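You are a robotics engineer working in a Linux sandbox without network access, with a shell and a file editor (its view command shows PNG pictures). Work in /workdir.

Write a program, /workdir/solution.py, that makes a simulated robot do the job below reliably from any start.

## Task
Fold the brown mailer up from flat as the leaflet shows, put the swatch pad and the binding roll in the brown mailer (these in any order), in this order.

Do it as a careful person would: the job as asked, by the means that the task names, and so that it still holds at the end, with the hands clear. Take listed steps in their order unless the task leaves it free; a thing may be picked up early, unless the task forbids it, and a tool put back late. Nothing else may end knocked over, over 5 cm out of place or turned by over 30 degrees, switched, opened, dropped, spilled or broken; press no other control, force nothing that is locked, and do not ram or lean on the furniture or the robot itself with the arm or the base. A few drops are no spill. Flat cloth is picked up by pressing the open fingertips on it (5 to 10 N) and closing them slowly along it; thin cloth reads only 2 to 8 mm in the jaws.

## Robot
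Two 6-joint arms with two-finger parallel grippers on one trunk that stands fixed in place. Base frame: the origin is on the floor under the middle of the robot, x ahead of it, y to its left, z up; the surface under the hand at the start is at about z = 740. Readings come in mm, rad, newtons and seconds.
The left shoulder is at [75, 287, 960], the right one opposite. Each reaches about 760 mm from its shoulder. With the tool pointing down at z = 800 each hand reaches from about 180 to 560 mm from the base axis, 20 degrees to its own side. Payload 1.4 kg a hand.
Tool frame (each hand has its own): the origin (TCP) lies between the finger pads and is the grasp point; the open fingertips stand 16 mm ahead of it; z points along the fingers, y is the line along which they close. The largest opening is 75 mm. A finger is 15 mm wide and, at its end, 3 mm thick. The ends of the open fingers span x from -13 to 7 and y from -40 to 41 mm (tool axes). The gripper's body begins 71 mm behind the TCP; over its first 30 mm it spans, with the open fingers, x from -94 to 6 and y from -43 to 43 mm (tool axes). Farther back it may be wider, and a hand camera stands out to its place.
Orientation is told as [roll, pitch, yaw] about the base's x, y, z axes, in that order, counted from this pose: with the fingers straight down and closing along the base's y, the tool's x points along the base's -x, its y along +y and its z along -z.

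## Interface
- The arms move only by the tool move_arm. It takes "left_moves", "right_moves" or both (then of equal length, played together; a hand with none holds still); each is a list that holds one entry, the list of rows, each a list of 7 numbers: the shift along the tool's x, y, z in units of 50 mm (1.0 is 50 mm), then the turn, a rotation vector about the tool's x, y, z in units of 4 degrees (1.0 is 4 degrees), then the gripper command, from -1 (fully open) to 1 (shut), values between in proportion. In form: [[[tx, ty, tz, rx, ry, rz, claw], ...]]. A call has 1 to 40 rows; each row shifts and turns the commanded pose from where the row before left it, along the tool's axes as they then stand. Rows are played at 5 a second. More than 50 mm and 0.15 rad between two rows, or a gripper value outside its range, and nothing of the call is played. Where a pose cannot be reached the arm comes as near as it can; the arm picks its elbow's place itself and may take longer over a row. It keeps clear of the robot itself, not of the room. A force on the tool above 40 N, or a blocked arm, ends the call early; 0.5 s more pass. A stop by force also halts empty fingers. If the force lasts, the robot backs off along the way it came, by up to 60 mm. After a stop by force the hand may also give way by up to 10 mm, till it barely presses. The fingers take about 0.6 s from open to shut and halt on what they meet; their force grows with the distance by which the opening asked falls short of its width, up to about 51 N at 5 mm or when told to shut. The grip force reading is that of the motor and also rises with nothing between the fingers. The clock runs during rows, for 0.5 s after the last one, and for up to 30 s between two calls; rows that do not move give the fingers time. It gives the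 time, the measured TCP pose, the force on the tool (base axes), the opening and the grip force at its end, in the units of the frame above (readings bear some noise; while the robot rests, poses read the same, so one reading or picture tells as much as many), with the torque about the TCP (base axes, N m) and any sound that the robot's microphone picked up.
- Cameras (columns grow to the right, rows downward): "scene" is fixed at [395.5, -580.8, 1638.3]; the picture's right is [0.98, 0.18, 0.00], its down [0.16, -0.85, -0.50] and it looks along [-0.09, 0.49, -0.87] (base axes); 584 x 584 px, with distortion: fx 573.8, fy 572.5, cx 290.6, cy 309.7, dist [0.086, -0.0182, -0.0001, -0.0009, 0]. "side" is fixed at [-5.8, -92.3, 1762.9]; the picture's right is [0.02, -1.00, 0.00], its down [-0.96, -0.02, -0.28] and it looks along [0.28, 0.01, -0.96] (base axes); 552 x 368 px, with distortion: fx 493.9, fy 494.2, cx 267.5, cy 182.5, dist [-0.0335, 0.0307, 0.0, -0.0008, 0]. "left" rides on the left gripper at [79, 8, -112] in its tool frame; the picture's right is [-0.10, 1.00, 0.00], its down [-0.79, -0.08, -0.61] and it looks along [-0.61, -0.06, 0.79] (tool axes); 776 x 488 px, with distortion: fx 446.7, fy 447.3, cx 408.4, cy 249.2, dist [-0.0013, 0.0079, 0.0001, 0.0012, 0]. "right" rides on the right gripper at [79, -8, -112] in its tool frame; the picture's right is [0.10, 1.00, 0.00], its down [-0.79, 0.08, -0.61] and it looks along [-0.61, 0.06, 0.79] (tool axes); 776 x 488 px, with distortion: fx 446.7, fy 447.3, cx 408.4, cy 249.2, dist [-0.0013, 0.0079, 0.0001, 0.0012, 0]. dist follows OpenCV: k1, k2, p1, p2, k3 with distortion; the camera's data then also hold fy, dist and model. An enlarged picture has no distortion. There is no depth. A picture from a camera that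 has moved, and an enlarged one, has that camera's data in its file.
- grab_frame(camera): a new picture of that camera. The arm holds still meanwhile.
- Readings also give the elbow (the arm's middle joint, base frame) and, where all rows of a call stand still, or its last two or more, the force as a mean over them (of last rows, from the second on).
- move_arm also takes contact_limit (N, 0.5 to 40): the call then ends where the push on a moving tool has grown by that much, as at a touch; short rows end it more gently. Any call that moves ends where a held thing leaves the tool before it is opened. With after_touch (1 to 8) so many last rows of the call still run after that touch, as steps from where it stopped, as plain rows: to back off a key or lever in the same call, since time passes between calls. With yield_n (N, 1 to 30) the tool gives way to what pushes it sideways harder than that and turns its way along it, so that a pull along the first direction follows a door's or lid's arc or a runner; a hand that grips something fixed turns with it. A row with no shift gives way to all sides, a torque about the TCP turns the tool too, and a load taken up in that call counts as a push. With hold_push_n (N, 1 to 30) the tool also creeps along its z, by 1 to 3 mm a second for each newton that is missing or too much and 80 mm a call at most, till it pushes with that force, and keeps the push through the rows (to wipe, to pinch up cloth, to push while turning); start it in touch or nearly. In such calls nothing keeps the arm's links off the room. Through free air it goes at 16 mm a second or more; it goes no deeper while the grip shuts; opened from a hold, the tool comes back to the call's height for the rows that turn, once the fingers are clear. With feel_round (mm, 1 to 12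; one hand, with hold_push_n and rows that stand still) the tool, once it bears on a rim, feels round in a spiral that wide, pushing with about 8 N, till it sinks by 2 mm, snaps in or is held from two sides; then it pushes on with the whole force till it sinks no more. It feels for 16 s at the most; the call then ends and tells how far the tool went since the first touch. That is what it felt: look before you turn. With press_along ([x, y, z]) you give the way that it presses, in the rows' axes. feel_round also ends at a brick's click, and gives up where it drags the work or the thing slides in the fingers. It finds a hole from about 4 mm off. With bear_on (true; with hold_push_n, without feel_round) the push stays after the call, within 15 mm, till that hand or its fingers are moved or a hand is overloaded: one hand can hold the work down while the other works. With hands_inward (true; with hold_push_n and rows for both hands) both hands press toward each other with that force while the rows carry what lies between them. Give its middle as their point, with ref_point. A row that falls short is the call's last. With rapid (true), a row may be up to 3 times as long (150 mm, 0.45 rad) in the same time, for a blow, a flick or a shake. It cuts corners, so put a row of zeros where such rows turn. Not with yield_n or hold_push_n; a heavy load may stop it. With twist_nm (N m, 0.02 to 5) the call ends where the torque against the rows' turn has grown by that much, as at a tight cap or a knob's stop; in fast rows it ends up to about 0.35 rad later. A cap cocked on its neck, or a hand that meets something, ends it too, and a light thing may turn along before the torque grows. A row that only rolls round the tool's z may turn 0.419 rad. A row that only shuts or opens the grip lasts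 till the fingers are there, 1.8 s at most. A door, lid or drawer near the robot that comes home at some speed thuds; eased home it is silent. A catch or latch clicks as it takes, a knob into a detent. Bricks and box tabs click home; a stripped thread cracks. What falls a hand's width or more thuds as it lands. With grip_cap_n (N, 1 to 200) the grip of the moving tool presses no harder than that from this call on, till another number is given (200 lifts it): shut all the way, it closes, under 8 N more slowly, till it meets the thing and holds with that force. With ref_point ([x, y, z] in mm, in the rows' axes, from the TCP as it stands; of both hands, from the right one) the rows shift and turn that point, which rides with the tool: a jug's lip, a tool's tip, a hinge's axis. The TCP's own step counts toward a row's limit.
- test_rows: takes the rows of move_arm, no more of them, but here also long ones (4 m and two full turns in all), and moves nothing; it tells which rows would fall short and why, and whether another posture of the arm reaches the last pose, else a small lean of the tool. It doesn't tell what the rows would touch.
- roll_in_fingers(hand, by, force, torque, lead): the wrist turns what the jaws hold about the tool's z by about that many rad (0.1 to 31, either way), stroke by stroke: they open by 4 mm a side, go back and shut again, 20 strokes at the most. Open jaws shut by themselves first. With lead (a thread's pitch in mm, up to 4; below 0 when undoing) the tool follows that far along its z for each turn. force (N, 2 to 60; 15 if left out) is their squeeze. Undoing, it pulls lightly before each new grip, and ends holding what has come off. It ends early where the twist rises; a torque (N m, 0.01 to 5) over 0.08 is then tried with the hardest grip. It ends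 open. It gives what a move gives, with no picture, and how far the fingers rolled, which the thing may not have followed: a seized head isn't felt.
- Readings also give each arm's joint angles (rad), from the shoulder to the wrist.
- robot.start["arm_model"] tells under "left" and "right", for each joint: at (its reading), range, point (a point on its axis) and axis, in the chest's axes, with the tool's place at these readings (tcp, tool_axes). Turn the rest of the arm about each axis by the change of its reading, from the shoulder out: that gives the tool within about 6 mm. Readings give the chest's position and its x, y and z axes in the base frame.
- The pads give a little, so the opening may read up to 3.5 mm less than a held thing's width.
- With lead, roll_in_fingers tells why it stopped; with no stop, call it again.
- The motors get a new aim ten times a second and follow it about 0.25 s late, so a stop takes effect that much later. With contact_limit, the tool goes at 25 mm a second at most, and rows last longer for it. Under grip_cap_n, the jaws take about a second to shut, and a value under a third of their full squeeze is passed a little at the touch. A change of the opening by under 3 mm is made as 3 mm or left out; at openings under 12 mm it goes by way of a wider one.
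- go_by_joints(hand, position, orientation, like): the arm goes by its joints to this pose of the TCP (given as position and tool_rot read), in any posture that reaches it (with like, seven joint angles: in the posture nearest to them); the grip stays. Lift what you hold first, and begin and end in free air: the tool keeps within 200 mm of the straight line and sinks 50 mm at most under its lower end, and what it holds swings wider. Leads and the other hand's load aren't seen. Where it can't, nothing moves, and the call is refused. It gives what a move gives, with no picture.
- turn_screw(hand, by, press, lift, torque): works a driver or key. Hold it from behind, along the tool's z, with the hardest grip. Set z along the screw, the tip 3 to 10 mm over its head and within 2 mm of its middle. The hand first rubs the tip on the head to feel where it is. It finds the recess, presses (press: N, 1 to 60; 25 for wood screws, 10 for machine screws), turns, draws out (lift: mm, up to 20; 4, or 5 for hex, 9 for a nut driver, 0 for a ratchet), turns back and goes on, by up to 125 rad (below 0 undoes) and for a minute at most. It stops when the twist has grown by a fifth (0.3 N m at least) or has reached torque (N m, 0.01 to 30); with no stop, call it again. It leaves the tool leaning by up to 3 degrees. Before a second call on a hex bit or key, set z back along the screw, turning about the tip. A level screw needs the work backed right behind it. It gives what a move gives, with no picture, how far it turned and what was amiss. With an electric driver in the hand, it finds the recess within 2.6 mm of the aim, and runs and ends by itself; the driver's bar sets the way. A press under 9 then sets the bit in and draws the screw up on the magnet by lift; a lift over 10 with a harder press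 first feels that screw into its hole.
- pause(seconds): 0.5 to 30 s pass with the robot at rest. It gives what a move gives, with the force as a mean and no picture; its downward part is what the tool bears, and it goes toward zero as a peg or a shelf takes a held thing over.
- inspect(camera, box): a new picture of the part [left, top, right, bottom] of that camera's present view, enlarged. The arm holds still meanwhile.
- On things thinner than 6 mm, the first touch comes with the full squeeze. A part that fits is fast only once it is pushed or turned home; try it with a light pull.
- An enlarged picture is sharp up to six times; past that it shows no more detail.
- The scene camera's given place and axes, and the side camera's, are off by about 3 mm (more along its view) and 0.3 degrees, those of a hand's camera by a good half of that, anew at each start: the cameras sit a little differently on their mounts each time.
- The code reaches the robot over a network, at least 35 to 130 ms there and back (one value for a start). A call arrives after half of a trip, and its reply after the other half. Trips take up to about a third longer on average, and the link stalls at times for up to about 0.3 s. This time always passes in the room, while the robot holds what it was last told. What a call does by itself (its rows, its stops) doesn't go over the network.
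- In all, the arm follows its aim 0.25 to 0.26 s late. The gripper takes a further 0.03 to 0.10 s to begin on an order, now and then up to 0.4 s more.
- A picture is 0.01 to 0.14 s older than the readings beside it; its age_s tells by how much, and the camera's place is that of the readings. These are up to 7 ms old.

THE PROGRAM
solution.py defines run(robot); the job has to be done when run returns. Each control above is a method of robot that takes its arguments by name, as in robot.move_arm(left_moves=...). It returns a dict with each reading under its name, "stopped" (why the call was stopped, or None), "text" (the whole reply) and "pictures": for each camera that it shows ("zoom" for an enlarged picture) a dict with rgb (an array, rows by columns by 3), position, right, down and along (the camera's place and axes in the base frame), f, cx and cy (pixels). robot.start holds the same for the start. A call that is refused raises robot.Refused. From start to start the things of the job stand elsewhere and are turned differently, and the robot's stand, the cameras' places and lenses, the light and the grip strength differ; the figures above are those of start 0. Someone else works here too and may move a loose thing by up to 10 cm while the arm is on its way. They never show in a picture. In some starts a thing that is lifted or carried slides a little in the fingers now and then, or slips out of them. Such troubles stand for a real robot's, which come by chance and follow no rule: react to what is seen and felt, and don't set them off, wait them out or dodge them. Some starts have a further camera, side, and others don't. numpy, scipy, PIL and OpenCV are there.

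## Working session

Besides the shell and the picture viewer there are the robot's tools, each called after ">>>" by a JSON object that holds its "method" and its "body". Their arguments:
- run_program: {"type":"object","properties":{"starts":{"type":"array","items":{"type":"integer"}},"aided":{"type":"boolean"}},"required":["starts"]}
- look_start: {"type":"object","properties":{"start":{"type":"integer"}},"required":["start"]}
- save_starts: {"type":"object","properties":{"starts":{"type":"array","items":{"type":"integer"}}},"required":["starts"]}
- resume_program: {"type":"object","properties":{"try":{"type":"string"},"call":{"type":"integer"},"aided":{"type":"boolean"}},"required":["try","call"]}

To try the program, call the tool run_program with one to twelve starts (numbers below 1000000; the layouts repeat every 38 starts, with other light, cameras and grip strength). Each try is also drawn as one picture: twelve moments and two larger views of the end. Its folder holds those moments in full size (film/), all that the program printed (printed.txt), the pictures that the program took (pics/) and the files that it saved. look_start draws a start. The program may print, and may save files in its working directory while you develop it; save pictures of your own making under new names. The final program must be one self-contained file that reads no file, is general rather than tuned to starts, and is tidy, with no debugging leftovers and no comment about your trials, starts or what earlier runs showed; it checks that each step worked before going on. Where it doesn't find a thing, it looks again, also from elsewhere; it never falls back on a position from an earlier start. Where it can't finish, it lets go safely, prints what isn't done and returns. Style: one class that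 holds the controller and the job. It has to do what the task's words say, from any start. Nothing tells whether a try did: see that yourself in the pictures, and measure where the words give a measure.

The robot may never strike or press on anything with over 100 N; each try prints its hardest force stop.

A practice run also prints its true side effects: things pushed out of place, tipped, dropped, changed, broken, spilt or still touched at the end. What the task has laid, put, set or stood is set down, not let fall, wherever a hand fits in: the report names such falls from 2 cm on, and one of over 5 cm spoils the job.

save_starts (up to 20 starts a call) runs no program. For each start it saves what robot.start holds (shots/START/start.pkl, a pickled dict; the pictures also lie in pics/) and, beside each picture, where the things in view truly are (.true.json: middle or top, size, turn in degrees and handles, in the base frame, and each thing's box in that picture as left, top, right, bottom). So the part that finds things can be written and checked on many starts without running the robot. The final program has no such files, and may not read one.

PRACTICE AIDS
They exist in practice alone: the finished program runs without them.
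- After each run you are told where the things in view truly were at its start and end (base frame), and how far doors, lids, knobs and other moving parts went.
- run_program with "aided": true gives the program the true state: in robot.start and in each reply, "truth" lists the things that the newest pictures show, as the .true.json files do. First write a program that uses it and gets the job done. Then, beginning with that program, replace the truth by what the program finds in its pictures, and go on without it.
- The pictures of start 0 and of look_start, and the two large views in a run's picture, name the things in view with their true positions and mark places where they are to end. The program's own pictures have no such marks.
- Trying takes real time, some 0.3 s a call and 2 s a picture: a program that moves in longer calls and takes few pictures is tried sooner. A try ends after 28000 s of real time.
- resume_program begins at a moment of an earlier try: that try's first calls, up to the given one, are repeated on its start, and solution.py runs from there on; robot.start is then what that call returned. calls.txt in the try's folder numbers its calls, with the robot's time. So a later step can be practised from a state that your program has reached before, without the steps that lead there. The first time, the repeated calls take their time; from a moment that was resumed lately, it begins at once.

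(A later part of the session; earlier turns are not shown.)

```bash
cd /workdir && ls && wc -l src/*.py && cat b.sh f.sh n.sh
```

```text
b.sh
cal.py
caldata.py
cho.py
dev.py
dry.py
e.py
f.sh
fits.pkl
geo.py
layouts.pkl
lib.py
mk.sh
mont.py
n.sh
o1.txt
o2.txt
off.py
pics
r.sh
runs
sh.py
shots
smoke.py
solution.py
src
src_088
src_093
start0
t1.py
t10.py
t11.py
t12.py
t13.py
t14.py
t15.py
t16.py
t17.py
t18.py
t19.py
t2.py
t20.py
t21.py
t22.py
t23.py
t24.py
t25.py
t26.py
t27.py
t3.py
t30.py
t31.py
t32.py
t33.py
t34.py
t35.py
t36.py
t37.py
t38.py
t39.py
t4.py
t40.py
t41.py
t42.py
t43.py
t44.py
t5.py
t50.py
t51.py
t52.py
t6.py
t7.py
t8.py
t9.py
top.py
v
vis.py
  259 src/a2_eye.py
  172 src/a_head.py
  253 src/b_arm.py
  110 src/c_see.py
  394 src/d_job.py
    3 src/exp.py
   96 src/harness.py
 1287 total
cat src/a_head.py src/a2_eye.py src/b_arm.py src/c_see.py src/d_job.py src/harness.py src/exp.py > solution.py
#!/bin/bash
# f.sh run_dir_glob [pattern]
cat runs/$1*/notes.txt | grep -E "${2:-.}" | sed -E 's/ e\([^)]*\)//; s/leg \[[^]]*\] \[[^]]*\]/leg/' | cut -c1-${W:-110}
#!/bin/bash
d=$(ls -d /workdir/runs/* | sort -V | tail -1); [ -n "$1" ] && d=$(ls -d /workdir/runs/$1_*); echo $d; cut -c1-${W:-250} $d/notes.txt
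```

```bash
cd /workdir && cat src/a_head.py src/a2_eye.py
```

```text
"""Folds the mailer up from its flat blank and packs the swatch pad and the binding roll.

Lengths are in mm, forces in N and angles in degrees, except for joint angles. Moves are
written in the mailer's frame: u toward the lid, v toward the moving hand's own side, z up.
"""
import re
from collections import namedtuple
from contextlib import suppress
from functools import lru_cache, partial

import cv2
import numpy as np
from scipy.optimize import least_squares
from scipy.spatial.transform import Rotation

HANDS = ('left', 'right')
SIDE = {'left': 1, 'right': -1}
TABLE = 740.0
CARD = 2.8
JAWS = 75.0
UP = np.array([0.0, 0.0, 1.0])
TIP = (0, 0, 16)
FINGERS_DOWN = np.diag([-1.0, 1.0, -1.0])

# The arm: link lengths, joint ranges, the motors' stiffness (N m / rad) and the joints' sag
# beyond the motors (degrees / N m).
UPPER_ARM, FOREARM, FOREARM_KINK, WRIST = 264.0, 252.2, 0.2408, 74.0
WRIST_TO_TCP = np.array([43.8, 0.0, 166.4])
JOINT_MIN = np.array([-2.58, -1.53, 0.035, -1.535, -1.535, -2.059])
JOINT_MAX = np.array([2.58, 2.05, 3.05, 1.535, 1.535, 2.059])
STIFFNESS = np.array([300.0, 330.0, 400.0, 17.0, 15.0, 9.0])
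SAG = np.array([0.07, 0.075, 0.02, 0.55, 0.7, 0.7])

# The likely size of each error of an arm: joint zeros, sag and play of the joints,
# turn and shift of the arm's foot, turn and shift of the hand's camera.
ARM_ERRORS = np.r_[[2.5] * 6, 1e-3, 0.02, 0.03, 0.2, 0.25, 0.2, [1e-3] * 3, 0.3, 0.2, 0.2,
                   1, 1, 0.4, 6, 6, 5, [0.2] * 3, 1.5, 1.5, 2]

# The places, and the tool's yaw, roll and lean, from which the hands view the flat blank.
SURVEY = (((-30, 150, 170), (0, 0, -5)), ((0, 160, 110), (0, -12, 20)),
          ((-10, 120, 100), (0, 35, 10)), ((40, 120, 120), (40, 45, -10)),
          ((0, 140, 150), (35, 10, 0)), ((10, 90, 120), (-10, 20, 35)),
          ((-10, 140, 150), (-45, 0, 5)), ((-40, 110, 100), (-80, -15, 30)),
          ((0, 130, 120), (-95, -45, 5)), ((40, 140, 110), (-90, 20, 0)),
          ((20, 170, 170), (-85, 0, -10)))

# One waypoint: the tool point `ref` goes to `point`, and the tool pushes there with `push`.
Step = namedtuple('Step', 'point turn opening push ref speed rows',
                  defaults=(None, None, (0, 0, 0), TIP, 30, 1))
Order = namedtuple('Order', 'place turn opening')
Push = namedtuple('Push', 'force ref')
NO_PUSH = Push(np.zeros(3), np.zeros(3))
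Panel = namedtuple('Panel', 'parent hinge axis corners')
View = namedtuple('View', 'position axes focal centre dist colour card table')
Edges = namedtuple('Edges', 'chosen flat pixels across')
Fit = namedtuple('Fit', 'view pose angles edges pose_doubt angle_doubt')


class Trouble(Exception):
    """A step did not work."""


def vec(*values):
    return np.array(values, float)


def spin(vector):
    """The rotation matrix of a rotation vector in degrees."""
    return cv2.Rodrigues(np.radians(np.asarray(vector, float)))[0]


def spin_of(matrix):
    return Rotation.from_matrix(matrix).as_rotvec(degrees=True)


def tool(yaw, roll=0, lean=0):
    """Fingers down, then leaned toward the camera, rolled toward the +y finger and yawed."""
    return spin((0, 0, yaw)) @ spin((-roll, 0, 0)) @ spin((0, -lean, 0)) @ FINGERS_DOWN


OVERVIEW = Step((-70, 220, 150), tool(-20, 5, 8))


def blend(x, table):
    """Interpolates the rows of a table whose first column is x."""
    table = np.array(table, float)
    return np.array([np.interp(x, table[:, 0], column) for column in table[:, 1:].T])


def subdivide(orders):
    """The orders, with more put between them wherever one row of move_arm would be too long."""
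    close = orders[:1]
    for last, order in zip(orders, orders[1:]):
        shift, swing = order.place - last.place, spin_of(last.turn.T @ order.turn)
        count = int(max(np.linalg.norm(shift) / 49, np.linalg.norm(swing) / 8.5)) + 1
        close += [Order(last.place + shift * part, last.turn @ spin(swing * part), order.opening)
                  for part in np.arange(1, count) / count] + [order]
    return close


def row_between(last, order):
    return np.r_[(order.place - last.place) @ last.turn / 50, spin_of(last.turn.T @ order.turn) / 4,
                 np.clip(1 - 2 * order.opening / JAWS, -1, 1)].round(7).tolist()


def inside(corners, points):
    """Which points lie in a convex polygon."""
    edges = np.roll(corners, -1, 0) - corners
    sides = (edges[:, 0] * (points[..., None, 1] - corners[:, 1])
             - edges[:, 1] * (points[..., None, 0] - corners[:, 0]))
    return (sides >= 0).all(-1) | (sides <= 0).all(-1)


def mailer_panels():
    """The panels of the flat blank, each with the hinge that joins it to its parent."""
    def across(*half):
        return np.array(half + tuple((u, -v) for u, v in half[::-1]), float)

    panels = {
        'floor': Panel(None, None, None, across((-64, 103.3), (64, 103.3))),
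        'front': Panel('floor', (-64, 0), (0, 1), across((-122, 101.4), (-64, 101.4))),
        'back': Panel('floor', (64, 0), (0, -1), across((64, 101.4), (122, 101.4))),
        'lid': Panel('back', (122, 0), (0, -1), across((122, 93), (247, 93))),
        'tuck': Panel('lid', (247, 0), (0, -1),
                      across((247, 88), (278, 88), (288, 85), (295.5, 77), (299, 65)))}
    ear = [(67, 100), (120, 100), (117.7, 135), (104, 161), (70, 161), (67, 157)]
    wing = [(126, 92), (129, 104), (138, 117), (155, 129.5), (178, 142), (223, 142), (240, 92)]
    for hand, s in SIDE.items():
        for name, parent, hinge, corners in (
                ('front ear', 'front', 100, [(-u, v) for u, v in ear]),
                ('back ear', 'back', 100, ear),
                ('wing', 'lid', 92, wing),
                ('outer', 'floor', 103.3,
                 [(-65.4, 103.3), (65.4, 103.3), (65.4, 161.3), (-65.4, 161.3)]),
                ('top', f'{hand} outer', 161.3,
                 [(-65.4, 161.3), (65.4, 161.3), (62, 168), (-62, 168)]),
                ('inner', f'{hand} top', 168, [(-62, 168), (62, 168), (58.7, 225), (-58.7, 225)]),
                ('back tab', f'{hand} inner', 225,
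                 [(22, 225), (47, 225), (45.5, 228), (23.5, 228)]),
                ('front tab', f'{hand} inner', 225,
                 [(-22, 225), (-47, 225), (-45.5, 228), (-23.5, 228)])):
            panels[f'{hand} {name}'] = Panel(parent, (0, s * hinge), (s, 0),
                                             np.array(corners) * (1.0, s))
    return panels


PANELS = mailer_panels()


def fold(angles):
    """Each panel's turn and shift from the flat blank, for the given crease angles."""
    frames = {'floor': (np.eye(3), np.zeros(3))}
    for name, panel in list(PANELS.items())[1:]:
        turn = spin(vec(*panel.axis, 0) * angles.get(name, 0))
        hinge = vec(*panel.hinge, CARD / 2)
        parent_turn, parent_shift = frames[panel.parent]
        frames[name] = parent_turn @ turn, parent_shift + parent_turn @ (hinge - turn @ hinge)
    return frames


def touch(names, angles, spot, turn):
    """Where the tip is when the shut fingers bear on the panels' outside, over a flat spot."""
    back = np.arange(66.0)
    half = np.interp(back, (0, 10, 25, 45, 65), (2.5, 4, 7, 14, 22))
    finger = np.vstack([np.c_[x, y, -back] for x in (5.5 + 0 * back, -6 - back)
                        for y in (half, -half)])
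    panel_turn, panel_shift = fold(angles)[names[0]]
    finger = finger @ turn.T @ panel_turn + (*spot, 0)
    over = np.any([inside(PANELS[name].corners, finger) for name in names], 0)
    return panel_turn @ (*spot, -finger[over, 2].max()) + panel_shift


def card_edges():
    """Points along every panel's rim: the panel's number, the flat point, the outward normal."""
    found = []
    for number, panel in enumerate(PANELS.values()):
        for a, b in zip(panel.corners, np.roll(panel.corners, -1, 0)):
            length = np.linalg.norm(b - a)
            normal = vec(a[1] - b[1], b[0] - a[0]) / length
            normal *= np.sign(normal @ (a - panel.corners.mean(0)))
            for along in np.arange(3, length - 2, 5):
                found.append((number, *(a + (b - a) * along / length), CARD / 2, *normal, 0))
    found = np.array(found)
    return found[:, 0].astype(int), found[:, 1:4], found[:, 4:]


EDGE_PANEL, EDGE_POINT, EDGE_NORMAL = card_edges()


@lru_cache(64)
def stacked(angle_items):
    return [np.array(part) for part in zip(*fold(dict(angle_items)).values())]


def placed(pose, angles):
    """All panels' turns and shifts in the base frame, for a mailer at x, y and yaw."""
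    turns, shifts = stacked(tuple(angles.items()))
    yaw = spin((0, 0, pose[2]))
    return yaw @ turns, shifts @ yaw.T + (pose[0], pose[1], TABLE)


def view_of(picture):
    """A picture with its camera, and with what in it has the colour of card or of the table."""
    red, green, blue = cv2.split(cv2.GaussianBlur(picture['rgb'].astype(np.float32), (0, 0), 0.8))
    chroma = (red - blue) / (red + blue + 10)
    card = (chroma > 0.1) & (green > 0.62 * red) & (green < 0.92 * red)
    table = (chroma < -0.1) & (green > 0.62 * blue)
    return View(vec(*picture['position']),
                np.array([picture['right'], picture['down'], picture['along']], float),
                vec(picture['f'], picture.get('fy', picture['f'])),
                vec(picture['cx'], picture['cy']), picture.get('dist', np.zeros(5)),
                cv2.merge([red, green, blue]), card.astype(np.float32), table.astype(np.float32))


def project(view, points):
    """The pixels of points; those far outside the field of view get a pixel off the picture."""
    local = (points - view.position) @ view.axes.T
    flat = local[..., :2] / np.maximum(local[..., 2:], 1)
    x, y = flat[..., 0], flat[..., 1]
    k1, k2, p1, p2, k3 = view.dist
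    r2 = np.minimum(x * x + y * y, 2)
    bulge = 1 + r2 * (k1 + r2 * (k2 + r2 * k3))
    bent = np.stack([x * bulge + 2 * p1 * x * y + p2 * (r2 + 2 * x * x),
                     y * bulge + 2 * p2 * x * y + p1 * (r2 + 2 * y * y)], -1)
    return np.where(r2[..., None] < 2, bent, flat) * view.focal + view.centre


def sample(image, pixels):
    """The image's values at these pixels, 0 off the picture."""
    spots = np.clip(pixels, -9, 9999).astype(np.float32).reshape(-1, 2)
    padded = np.resize(spots, (len(spots) // 1000 + 1, 1000, 2))
    values = cv2.remap(image, padded, None, cv2.INTER_LINEAR)
    return values.reshape(-1, *image.shape[2:])[:len(spots)].reshape(*pixels.shape[:-1],
                                                                    *image.shape[2:])


def first_hit(eye, points, turns, shifts):
    """How far along the ray from the eye through each point (1 at the point) card is met."""
    nearest = np.full(len(points), np.inf)
    for panel, turn, shift in zip(PANELS.values(), turns, shifts):
        start, rays = (eye - shift) @ turn, (points - eye) @ turn
        far = (CARD / 2 - start[2]) / np.where(abs(rays[:, 2]) > 1e-9, rays[:, 2], 1e-9)
        met = (far > 0) & inside(panel.corners, start + far[:, None] * rays)
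        nearest = np.where(met, np.minimum(nearest, far), nearest)
    return nearest


def outline(view, pose, angles):
    """The rim points that form the card's outline: their numbers, and their flat points."""
    turns, shifts = placed(pose, angles)
    turn, shift = turns[EDGE_PANEL], shifts[EDGE_PANEL]
    eye = np.einsum('ni,nij->nj', view.position - shift, turn) - EDGE_POINT
    rim_shows = (eye * EDGE_NORMAL).sum(1) > 0
    flat = EDGE_POINT + np.outer(np.sign(eye[:, 2]) * np.where(rim_shows, -1, 1), UP * CARD / 2)
    clear = np.all([np.isinf(first_hit(view.position, np.einsum(
        'nij,nj->ni', turn, EDGE_POINT + out * EDGE_NORMAL) + shift, turns, shifts))
        for out in (1.5, 5)], 0)
    broadside = abs(eye[:, 2]) > 0.1 * np.linalg.norm(eye, axis=1)
    chosen = np.flatnonzero(clear & broadside)
    return chosen, flat[chosen]


def carried(pose, angles, chosen, flat):
    """Flat points of the chosen rim points' panels, in the base frame."""
    turns, shifts = placed(pose, angles)
    return np.einsum('nij,nj->ni', turns[EDGE_PANEL[chosen]], flat) + shifts[EDGE_PANEL[chosen]]


def find_edges(view, pose, angles, reach):
    """Seeks the step from card to table across the expected outline, `reach` pixels each way."""
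    chosen, flat = outline(view, pose, angles)
    normals = EDGE_NORMAL[chosen]
    at, out, along = (project(view, carried(pose, angles, chosen, flat + step))
                      for step in (0, normals, np.cross(normals, UP)))
    across = (along - at)[:, ::-1] * (1, -1)
    across *= (np.sign(((out - at) * across).sum(1))
               / (np.linalg.norm(across, axis=1) + 1e-9))[:, None]
    offsets = np.arange(-reach - 3, reach + 3.1, 0.5)
    line = at[:, None] + across[:, None] * offsets[:, None]
    warmth = sample(view.colour[..., 0] - view.colour[..., 2], line)
    drop = ((warmth[:, 4:-8] - warmth[:, 8:-4]) * sample(view.card, line[:, :-12])
            * sample(view.table, line[:, 12:]))
    best = np.clip(drop.argmax(1), 1, drop.shape[1] - 2)
    before, peak, after = (drop[np.arange(len(at)), best + k] for k in (-1, 0, 1))
    finer = np.clip((before - after) / (2 * (before - 2 * peak + after) - 1e-6), -1, 1)
    pixels = at + across * (offsets[6:-6][best] + finer / 2)[:, None]
    seen = peak > 12
    return Edges(chosen[seen], flat[seen], pixels[seen], across[seen])


def misfit(view, pose, angles, edges):
    """How many pixels each found edge lies from where this mailer would have it."""
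    at = project(view, carried(pose, angles, edges.chosen, edges.flat))
    return ((at - edges.pixels) * edges.across).sum(1)


def nudged(view, change):
    """The view with its camera turned (degrees) and shifted (mm) a little."""
    return view._replace(axes=spin(change[:3]) @ view.axes, position=view.position + change[3:])


def align(view, pose, angles, camera_doubt, pose_doubt, angle_doubt, reaches):
    """Fits camera, pose and crease angles to the edges in a view, each within its doubt."""
    names = list(angle_doubt)
    doubt = np.r_[np.repeat(camera_doubt, 3), np.repeat(pose_doubt, (2, 1)),
                  list(angle_doubt.values())]

    def unpack(x):
        x = x * doubt
        return (nudged(view, x[:6]), pose + x[6:9],
                {**angles, **{name: angles.get(name, 0) + d for name, d in zip(names, x[9:])}})

    x = np.zeros(len(doubt))
    for reach in reaches:
        edges = find_edges(*unpack(x), reach)
        for _ in range(3):
            off = misfit(*unpack(x), edges)
            slopes = np.array([misfit(*unpack(x + 0.01 * step), edges) - off
                               for step in np.eye(len(x))]) / 0.01
            weighted = slopes / (1 + (5 * off / reach) ** 2) / reach
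            x = x - np.linalg.solve(weighted @ slopes.T + np.eye(len(x)), weighted @ off + x)
    good = abs(misfit(*unpack(x), edges)) < 1.5
    spread = doubt * np.sqrt(np.diag(np.linalg.inv(weighted @ slopes.T + np.eye(len(x)))))
    return Fit(*unpack(x), Edges(*(part[good] for part in edges)), spread[6:9],
               dict(zip(names, spread[9:])))


def hangs_on(name, crease):
    return name is not None and (name == crease or hangs_on(PANELS[name].parent, crease))


def silhouette(view, pose, angles):
    """Which pixels the mailer would cover, in a picture of a quarter of the size."""
    covered = np.zeros_like(view.card[::4, ::4])
    for panel, turn, shift in zip(PANELS.values(), *placed(pose, angles)):
        pixels = project(view, panel.corners @ turn.T[:2] + CARD / 2 * turn[:, 2] + shift)
        cv2.fillConvexPoly(covered, np.int32(pixels.clip(-9999, 9999)), 1, shift=2)
    return covered


def rim_score(view, pose, angles, chosen):
    """The share of these rim points at which the picture steps from card to something else."""
    points = np.array([carried(pose, angles, chosen, EDGE_POINT[chosen] + out * EDGE_NORMAL[chosen])
                       for out in (-3.5, 3.5)])
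    shown = first_hit(view.position, points[0], *placed(pose, angles)) > 0.98
    pixels = project(view, points)
    inner, outer = sample(view.colour, pixels)
    step = np.linalg.norm(inner - outer, axis=1) / (np.linalg.norm(inner + outer, axis=1) + 1)
    return np.mean(np.minimum(step / 0.1, 1) * shown * outer.any(1) * sample(view.card, pixels[0]))


def seek_angle(view, pose, angles, crease):
    """The angle of a crease that best explains the picture."""
    chosen = np.flatnonzero(np.array([hangs_on(name, crease) for name in PANELS])[EDGE_PANEL])
    tried = np.arange(-80, 140, 3.0) if 'ear' in crease else np.arange(0, 110, 1.5)
    trials = [{**angles, crease: angle} for angle in tried]
    covers = np.array([silhouette(view, pose, trial) for trial in trials])
    changing = (covers.sum((1, 2)) - covers.min(0).sum()).max()
    scores = ((covers * (view.card - view.table)[::4, ::4]).sum((1, 2)) / max(changing, 200)
              + [rim_score(view, pose, trial, chosen) for trial in trials]
              - abs(tried - angles.get(crease, 0)) / 1000)
    return tried[scores.argmax()]


def outline_scores(view, pose, angles, turns, shifts):
    """For rigid moves of the mailer, the share of its outline that parts card from table."""
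    chosen, flat = (part[::3] for part in outline(view, pose, angles))
    pairs = np.array([carried(pose, angles, chosen, flat + out * EDGE_NORMAL[chosen])
                      for out in (-9, 9)])
    sign = cv2.GaussianBlur(view.card - view.table, (0, 0), 2)
    scores = []
    for first in range(0, len(turns), 2000):
        moved = (pairs @ turns[first:first + 2000, None].swapaxes(-1, -2)
                 + shifts[first:first + 2000, None, None])
        inner, outer = sample(sign, project(view, moved)).swapaxes(0, 1)
        scores.append((np.minimum(inner, -outer) + (inner - outer) / 4).mean(1) / 1.5)
    return np.concatenate(scores)


def lattice(*spans):
    """All combinations of values, each from minus to plus its span in the given steps."""
    axes = [np.arange(-(span // step), span // step + 1) * step for span, step in spans]
    return np.stack(np.meshgrid(*axes), -1).reshape(-1, len(spans)).astype(float)


def seek_mailer(view, pose, angles, far, turned):
    """The best pose of the mailer within that far and that many degrees, with its score."""
    for moves in (lattice((far, 14), (far, 14), (turned, 5)), lattice((9, 3), (9, 3), (3, 1))):
        turns = Rotation.from_euler('z', moves[:, 2:], degrees=True).as_matrix()
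        centre = vec(pose[0], pose[1], 0)
        scores = outline_scores(view, pose, angles, turns,
                                centre - turns @ centre + moves * (1, 1, 0))
        pose = pose + moves[scores.argmax()]
    return pose, scores.max()


def seek_camera(view, pose):
    """The view with its camera turned so that it best shows the flat blank at this pose."""
    for moves in (lattice((7.5, 1.5), (7.5, 1.5), (6, 3)), lattice((1, 0.5), (1, 0.5), (2, 1))):
        turns = view.axes.T @ Rotation.from_rotvec(moves, degrees=True).as_matrix() @ view.axes
        scores = outline_scores(view, pose, {}, turns, view.position - turns @ view.position)
        view = view._replace(axes=view.axes @ turns[scores.argmax()])
    return view


def agreement(view, pose, angles):
    """The share of the expected outline that the picture bears out, where it can tell."""
    chosen, flat = outline(view, pose, angles)
    inner, outer = (project(view, carried(pose, angles, chosen, flat + out * EDGE_NORMAL[chosen]))
                    for out in (-6, 6))
    right = (sample(view.card, inner) * sample(view.table, outer)).sum()
    wrong = np.maximum(sample(view.table, inner),
                       sample(view.card, inner) * sample(view.card, outer)).sum()
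    return (right + 8) / (right + wrong + 8)


def read_mailer(view, pose, angles, creases):
    """Fits the mailer's pose and crease angles to a view; these creases may lie anywhere."""
    loose = {name: 3 for name, angle in angles.items() if angle}
    fit = align(view, pose, angles, (0.25, 1), (4, 1.5), {**loose, **dict.fromkeys(creases, 8)},
                (16, 8, 4))
    if len(fit.edges.chosen) > 25:
        pose = fit.pose
    for crease in creases:
        angles = {**angles, crease: seek_angle(view, pose, angles, crease)}
    if not creases:
        return fit
    return align(view, pose, angles, (0.25, 1), (3, 1), {**loose, **dict.fromkeys(creases, 4)},
                 (8, 4))
```

```bash
cd /workdir && cat src/b_arm.py src/c_see.py
```

```text
class MailerJob:
    """The controller of both arms and the job that they do."""

    def __init__(self, robot):
        self.robot = robot
        self.reading = robot.start
        self.errors = {hand: np.zeros(len(ARM_ERRORS)) for hand in HANDS}
        self.order, self.aim, self.push, self.mount = {}, {}, {}, {}
        self.opening = {hand: JAWS for hand in HANDS}
        self.pose = np.zeros(3)
        self.angles = {}
        self.clicks = 0
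        for hand in HANDS:
            self.take_stock(hand)
            view, (place, turn) = view_of(robot.start['pictures'][hand]), self.read_pose(hand)
            self.mount[hand] = (view.position - place) @ turn, view.axes @ turn

    # ---- Kinematics

    @staticmethod
    def shoulder(hand):
        return vec(60, 300 * SIDE[hand], 960)

    def forward(self, hand, q):
        """The TCP's place and turn, and a point on each joint's axis with that axis."""
        heading = spin((0, 0, np.degrees(q[0])))
        out, across = heading[:, 0], heading[:, 1]
        shoulder = self.shoulder(hand) + 20 * out
        elbow = shoulder + UPPER_ARM * (np.sin(q[1]) * out + np.cos(q[1]) * UP)
        bend = q[1] + q[2] - FOREARM_KINK
        wrist = elbow + FOREARM * (np.sin(bend) * out + np.cos(bend) * UP)
        pitched = heading @ spin((0, np.degrees(q[1:4].sum()) - 90, 0))
        flange = wrist + WRIST * pitched[:, 0]
        turn = (pitched @ spin((0, 0, np.degrees(q[4]))) @ spin((-np.degrees(q[5]), 0, 0))
                @ spin((0, 90, 0)))
        points = np.array([self.shoulder(hand), shoulder, elbow, wrist, flange, flange])
        axes = np.array([UP, across, across, across, pitched[:, 2], -turn[:, 2]])
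        return flange + turn @ WRIST_TO_TCP, turn, points, axes

    def inverse(self, hand, place, turn):
        """The joint angles of a pose, and how far (mm) it lies inside the arm's reach."""
        flange = place - turn @ WRIST_TO_TCP - self.shoulder(hand)
        heading = np.arctan2(flange[1], flange[0])
        out = vec(np.cos(heading), np.sin(heading), 0)
        across = vec(-out[1], out[0], 0)
        pitch = np.arctan2(-turn[2, 2], turn[:, 2] @ out)
        ahead = np.cos(pitch) * out - np.sin(pitch) * UP
        above = np.sin(pitch) * out + np.cos(pitch) * UP
        wrist = flange - WRIST * ahead - 20 * out
        span = np.linalg.norm(wrist)
        bend = np.arccos(np.clip((span ** 2 - UPPER_ARM ** 2 - FOREARM ** 2)
                                 / (2 * UPPER_ARM * FOREARM), -1, 1))
        lift = (np.arctan2(wrist @ out, wrist[2])
                - np.arctan2(FOREARM * np.sin(bend), UPPER_ARM + FOREARM * np.cos(bend)))
        elbow = bend + FOREARM_KINK
        q = vec(heading, lift, elbow, pitch - lift - elbow + np.pi / 2,
                np.arcsin(np.clip(turn[:, 2] @ across, -1, 1)),
                np.arctan2(-turn[:, 1] @ above, -turn[:, 0] @ above))
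        room = 200 * np.minimum(q - JOINT_MIN, JOINT_MAX - q).min()
        return q, min(room, UPPER_ARM + FOREARM - span)

    def posture(self, hand, place, turn, push=NO_PUSH):
        """A pose's joint angles, and the joints' torques from the arm's weight and from a push."""
        q = self.inverse(hand, place, turn)[0]
        _, _, points, axes = self.forward(hand, q)

        def torques(at, force):
            return (np.cross(at - points, force) * axes).sum(1) / 1000

        weight = sum(torques(centre, -9.81 * mass * UP) * (np.arange(6) < joints)
                     for centre, mass, joints in ((points[2], 1.0, 2), (points[3], 0.8, 3),
                                                  (points[4], 0.4, 4),
                                                  (place + turn @ (-44, 0, -120), 1.0, 6)))
        return q, weight, torques(place + turn @ push.ref, push.force)

    def corrected(self, hand, posture, errors):
        """Where the tool truly is when the motors read this posture."""
        q, weight, effort = posture
        load = weight - effort
        off = errors[:6] + (SAG + errors[6:12]) * load + errors[12:18] * np.tanh(load / 0.05)
        place, turn, _, _ = self.forward(hand, q + np.radians(off))
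        foot, tilt = self.shoulder(hand), spin(errors[18:21])
        return foot + tilt @ (place - foot) + errors[21:24], tilt @ turn

    def order_for(self, hand, place, turn, push):
        """The pose to order so that the soft arm truly gets there and pushes with that force."""
        order_place, order_turn = place, turn
        for _ in range(3):
            posture = self.posture(hand, order_place, order_turn, push)
            got_place, got_turn = self.corrected(hand, posture, self.errors[hand])
            order_place = order_place + place - got_place
            order_turn = turn @ got_turn.T @ order_turn
        q, room = self.inverse(hand, order_place, order_turn)
        if room < 0:
            raise Trouble(f'the {hand} hand cannot reach {place.round()}')
        return self.forward(hand, np.clip(q + posture[2] / STIFFNESS, JOINT_MIN, JOINT_MAX))[:2]

    # ---- Readings

    def read_pose(self, hand):
        turn = Rotation.from_euler('xyz', self.reading[f'{hand}_tool_rot']).as_matrix()
        return vec(*self.reading[f'{hand}_position']), turn @ FINGERS_DOWN

    def true_pose(self, hand):
        return self.corrected(hand, self.posture(hand, *self.read_pose(hand), self.push[hand]),
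                              self.errors[hand])

    def take_stock(self, hand):
        """Plans the hand's next move from where it stands now."""
        self.push[hand] = NO_PUSH
        self.order[hand] = Order(*self.read_pose(hand), self.opening[hand])
        self.aim[hand] = self.true_pose(hand)

    def frame(self, hand, pose=None):
        """The origin and axes of the mailer's frame, and the mirror for this hand's side."""
        x, y, yaw = self.pose if pose is None else pose
        mirror = np.diag([1.0, SIDE[hand], 1.0])
        return vec(x, y, TABLE), spin((0, 0, yaw)) @ mirror, mirror

    def tip(self, hand, ref=TIP):
        """Where a point of the tool is in the mailer's frame."""
        origin, axes, mirror = self.frame(hand)
        place, turn = self.true_pose(hand)
        return (place + turn @ mirror @ ref - origin) @ axes

    def width(self, hand):
        return self.reading[f'{hand}_grip_width']

    # ---- Moves

    def target(self, hand, step, pose=None):
        """The TCP's place and turn in the base frame at a step."""
        origin, axes, mirror = self.frame(hand, pose)
        turn = self.aim[hand][1] if step.turn is None else axes @ step.turn @ mirror
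        return origin + axes @ step.point - turn @ mirror @ step.ref, turn

    def room(self, hand, steps, pose=None):
        """How far (mm) the worst of these steps lies inside the arm's reach."""
        return min(self.inverse(hand, *self.target(hand, step, pose))[1] for step in steps)

    def row(self, hand, place, turn, opening, push=NO_PUSH):
        """Takes this as the hand's new aim, and gives the order that leads there."""
        order = Order(*self.order_for(hand, place, turn, push), opening)
        self.aim[hand], self.opening[hand], self.push[hand] = (place, turn), opening, push
        return order

    def straight(self, hand, steps):
        """The orders that go through the steps on straight lines."""
        _, axes, mirror = self.frame(hand)
        rows = []
        for step in steps:
            ref = mirror @ step.ref
            (place, turn), opening, push = self.aim[hand], self.opening[hand], self.push[hand].force
            goal_place, goal_turn = self.target(hand, step)
            start = place + turn @ ref
            shift, swing = goal_place + goal_turn @ ref - start, spin_of(turn.T @ goal_turn)
            spread = 0 if step.opening is None else step.opening - opening
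            extra = axes @ step.push - push
            count = int(np.ceil(max(step.rows, np.linalg.norm(shift) / step.speed,
                                    np.linalg.norm(swing) / 7, np.linalg.norm(extra) / 8)))
            for part in np.arange(1, count + 1) / count:
                now = turn @ spin(swing * part)
                rows.append(self.row(hand, start + shift * part - now @ ref, now,
                                     opening + spread * part, Push(push + extra * part, ref)))
        return rows

    def play(self, orders, carrying=False, **options):
        """Plays each hand's orders, and takes them up again where a mere brush has ended them."""
        moving = list(orders)
        for _ in range(8):
            stop, orders = self.send(orders, options)
            if not stop:
                return
            meant = {hand: orders.get(hand) or [self.order[hand]] for hand in HANDS}
            for hand in HANDS:
                self.order[hand] = Order(*self.read_pose(hand), self.order[hand].opening)
            if carrying or 'held thing' not in stop:
                break
            self.note('brush')
            orders = {hand: some[:1] + some for hand, some in meant.items()}
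        for hand in HANDS:
            if hand in moving:
                self.take_stock(hand)
            else:
                self.send({hand: meant[hand][-1:] * 3}, {})
        raise Trouble(f'a move ended early ({stop})')

    def send(self, orders, options):
        """Calls move_arm; if it stops, tells why and which orders are left."""
        rows = {hand: subdivide([self.order[hand], *some]) for hand, some in orders.items()}
        count = max(map(len, rows.values()))
        rows = {hand: some + some[-1:] * (count - len(some)) for hand, some in rows.items()}
        for first in range(0, count - 1, 40):
            self.reading = self.robot.move_arm(**options, **{
                f'{hand}_moves': [list(map(row_between, some[first:first + 40], some[first + 1:]))]
                for hand, some in rows.items()})
            self.clicks += self.reading['text'].count('click')
            stop = self.reading['stopped'] or ''.join(key for key in self.reading if 'reach' in key)
            if stop:
                reached = first + int((re.findall(r'row (\d+)', stop) or [1])[0])
                return stop, {hand: some[reached:] for hand, some in rows.items()}
        self.order.update({hand: some[-1] for hand, some in rows.items()})
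        return None, {}

    def move(self, hand, *steps, **options):
        self.play({hand: self.straight(hand, steps)}, **options)

    def grip(self, hand, opening, **options):
        """Opens or shuts the fingers in one go, with the arm held still."""
        self.opening[hand] = opening
        self.play({hand: [self.order[hand]._replace(opening=opening)] * 4}, **options)

    def land(self, hand, step, **options):
        """Lowers the tool onto what lies at a step, and tells how much higher it was met."""
        self.move(hand, step._replace(point=step.point + 9 * UP),
                  step._replace(push=-3 * UP, speed=2.5), step._replace(push=-3 * UP), **options)
        return self.tip(hand, step.ref)[2] - step.point[2]

    def lack(self, hand, step):
        """The further push that would bring the soft arm to this step's point."""
        _, axes, mirror = self.frame(hand)
        place, turn, points, hinges = self.forward(hand, self.inverse(hand, *self.aim[hand])[0])
        levers = np.cross(hinges, place + turn @ mirror @ step.ref - points) @ axes
        give = levers.T * (1 / STIFFNESS + np.radians(SAG)) @ levers / 1000
        return np.linalg.solve(give + 0.2 * np.eye(3), step.point - self.tip(hand, step.ref))

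    def follow(self, hand, *legs):
        """Moves leg by leg against the card's spring, and adds the push that has been lacking."""
        extra = np.zeros(3)
        for leg in legs:
            self.move(hand, *(step._replace(push=step.push + extra) for step in leg))
            self.note(f'leg {leg[-1].point.round()} {(leg[-1].push + extra).round()}')
            extra += np.clip(0.75 * self.lack(hand, leg[-1]), -5, 5)
            extra *= 16 / max(np.linalg.norm(extra), 16)

    def swing(self, hand, step):
        """The orders that turn the joints evenly to a step, through free air."""
        start = self.inverse(hand, *self.aim[hand])[0]
        goal = self.inverse(hand, *self.target(hand, step))[0]
        path = [self.forward(hand, q)[:2] for q in np.linspace(start, goal, 9)]
        length = sum(max(np.linalg.norm(b[0] - a[0]) / 42,
                         np.linalg.norm(spin_of(a[1].T @ b[1])) / 7.5)
                     for a, b in zip(path, path[1:]))
        opening = self.opening[hand] if step.opening is None else step.opening
        return [self.row(hand, *self.forward(hand, q)[:2], opening)
                for q in np.linspace(start, goal, int(length) + 2)[1:]]

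    def travel(self, hand, *steps):
        self.play({hand: [row for step in steps for row in self.swing(hand, step)]})

    def wait(self, seconds):
        self.reading = self.robot.pause(seconds=seconds)

    # ---- Seeing

    def picture(self, camera):
        return self.robot.grab_frame(camera=camera)['pictures'][camera]

    def shoot(self, hand):
        """The arm's posture, and a picture of the hand's camera placed in the tool's frame."""
        view = view_of(self.picture(hand))
        position, axes = self.mount[hand]
        turn = view.axes.T @ axes
        return (self.posture(hand, view.position - turn @ position, turn, self.push[hand]),
                view._replace(position=position, axes=axes))

    def sight(self, hand, shot, errors=None):
        """The view of a shot, from where the camera truly was."""
        errors = self.errors[hand] if errors is None else errors
        place, turn = self.corrected(hand, shot[0], errors)
        mount = nudged(shot[1], errors[24:])
        return mount._replace(position=place + turn @ mount.position, axes=mount.axes @ turn.T)

    def within_reach(self, hand, step):
        """The step, drawn lower or toward the hand's shoulder as far as its reach asks."""
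        origin, axes, _ = self.frame(hand)
        home = ((self.shoulder(hand) + (150, 0, 0) - origin) @ axes - step.point) * (1, 1, 0)
        for back in np.arange(0, 1, 0.05):
            for height in (step.point[2], min(step.point[2], 130)):
                nearer = step._replace(point=vec(*step.point[:2], height) + back * home)
                if self.room(hand, [nearer]) > 20:
                    return nearer
        raise Trouble(f'the {hand} hand cannot get above the mailer')

    def find_blank(self):
        """The blank's rough pose: from the fixed cameras if they show it, else from the hands."""
        def best_of(pictures):
            return max((seek_mailer(view_of(picture), vec(360, 100, 0), {}, 230, 60)
                        for picture in pictures), key=lambda found: found[1])

        pose, score = best_of(picture for name, picture in self.robot.start['pictures'].items()
                              if name not in HANDS)
        for v in (260, 120):
            if score > 0.25:
                break
            self.pose = vec(360, 0, 0)
            self.play({hand: self.swing(hand, Step((-60, v, 230), tool(-35))) for hand in HANDS})
            pose, score = best_of(map(self.picture, ('scene', *HANDS)))
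        if score < 0.15:
            raise Trouble('the flat mailer is not to be seen')
        return pose

    def survey(self):
        """Views the blank from many postures, to learn its pose and both arms' errors."""
        blank = self.find_blank()
        self.pose = vec(max(blank[0], 380), blank[1], np.clip(blank[2], 5, 15))
        shots = []
        for point, turn in SURVEY:
            step = Step(point, tool(*turn))
            self.play({hand: self.swing(hand, self.within_reach(hand, step)) for hand in HANDS})
            shots += [(hand, self.shoot(hand)) for hand in HANDS]
        fits = [align(seek_camera(self.sight(hand, shot), blank), blank, {}, (3, 15), (0, 0), {},
                      (20, 12, 6, 3)) for hand, shot in shots]
        blank = self.calibrate(blank, shots, [fit.edges for fit in fits])
        edges = [find_edges(self.sight(hand, shot), blank, {}, 5) for hand, shot in shots]
        self.pose = self.calibrate(blank, shots, edges)
        return [self.sight(hand, shot) for hand, shot in shots]

    def calibrate(self, blank, shots, edges):
        """Fits both arms' errors and the blank's pose to the edges found in the shots."""
        used = [(hand, shot, found) for (hand, shot), found in zip(shots, edges)
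                if len(found.chosen) > 50]
        if min(sum(hand == each for each, _, _ in used) for hand in HANDS) < 5:
            raise Trouble('the hands do not see enough of the blank')
        doubt = np.r_[20, 20, 3, ARM_ERRORS, ARM_ERRORS]

        def unpack(x):
            return blank + (x * doubt)[:3], dict(zip(HANDS, np.split((x * doubt)[3:], 2)))

        def misses(x):
            pose, errors = unpack(x)
            return 0.3 * np.concatenate([x] + [
                misfit(self.sight(hand, shot, errors[hand]), pose, {}, found)
                for hand, shot, found in used])

        start = np.r_[0, 0, 0, self.errors['left'], self.errors['right']] / doubt
        result = least_squares(misses, start, loss='soft_l1', f_scale=0.3, max_nfev=15)
        if np.median(abs(result.fun[len(doubt):])) > 0.3 * 2.5:
            raise Trouble('the pictures of the blank do not agree')
        pose, self.errors = unpack(result.x)
        for hand in HANDS:
            self.aim[hand] = self.true_pose(hand)
        return pose

    def look(self, hand, *creases, locate=True, far=0):
        """Brings these creases' angles, and the mailer's pose, up to date from a new picture."""
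        view = self.sight(hand, self.shoot(hand))
        fit = read_mailer(view, self.pose, self.angles, creases)
        agreed = agreement(*fit[:3])
        if locate and agreed < 0.6:
            pose = seek_mailer(view, self.pose, self.angles, max(far, 30), 30)[0]
            other = read_mailer(view, pose, self.angles, creases)
            if agreement(*other[:3]) > max(agreed + 0.2, 0.7):
                fit = other
            if not far and np.linalg.norm(fit.pose - self.pose) > 15:
                raise Trouble('the mailer has moved')
        self.angles.update({crease: fit.angles[crease] for crease in creases})
        if locate and len(fit.edges.chosen) > 25:
            self.pose = fit.pose
            self.angles.update({wall: fit.angles[wall] for wall in ('front', 'back')
                                if fit.angle_doubt.get(wall, 9) < 1.5})
        return fit
```

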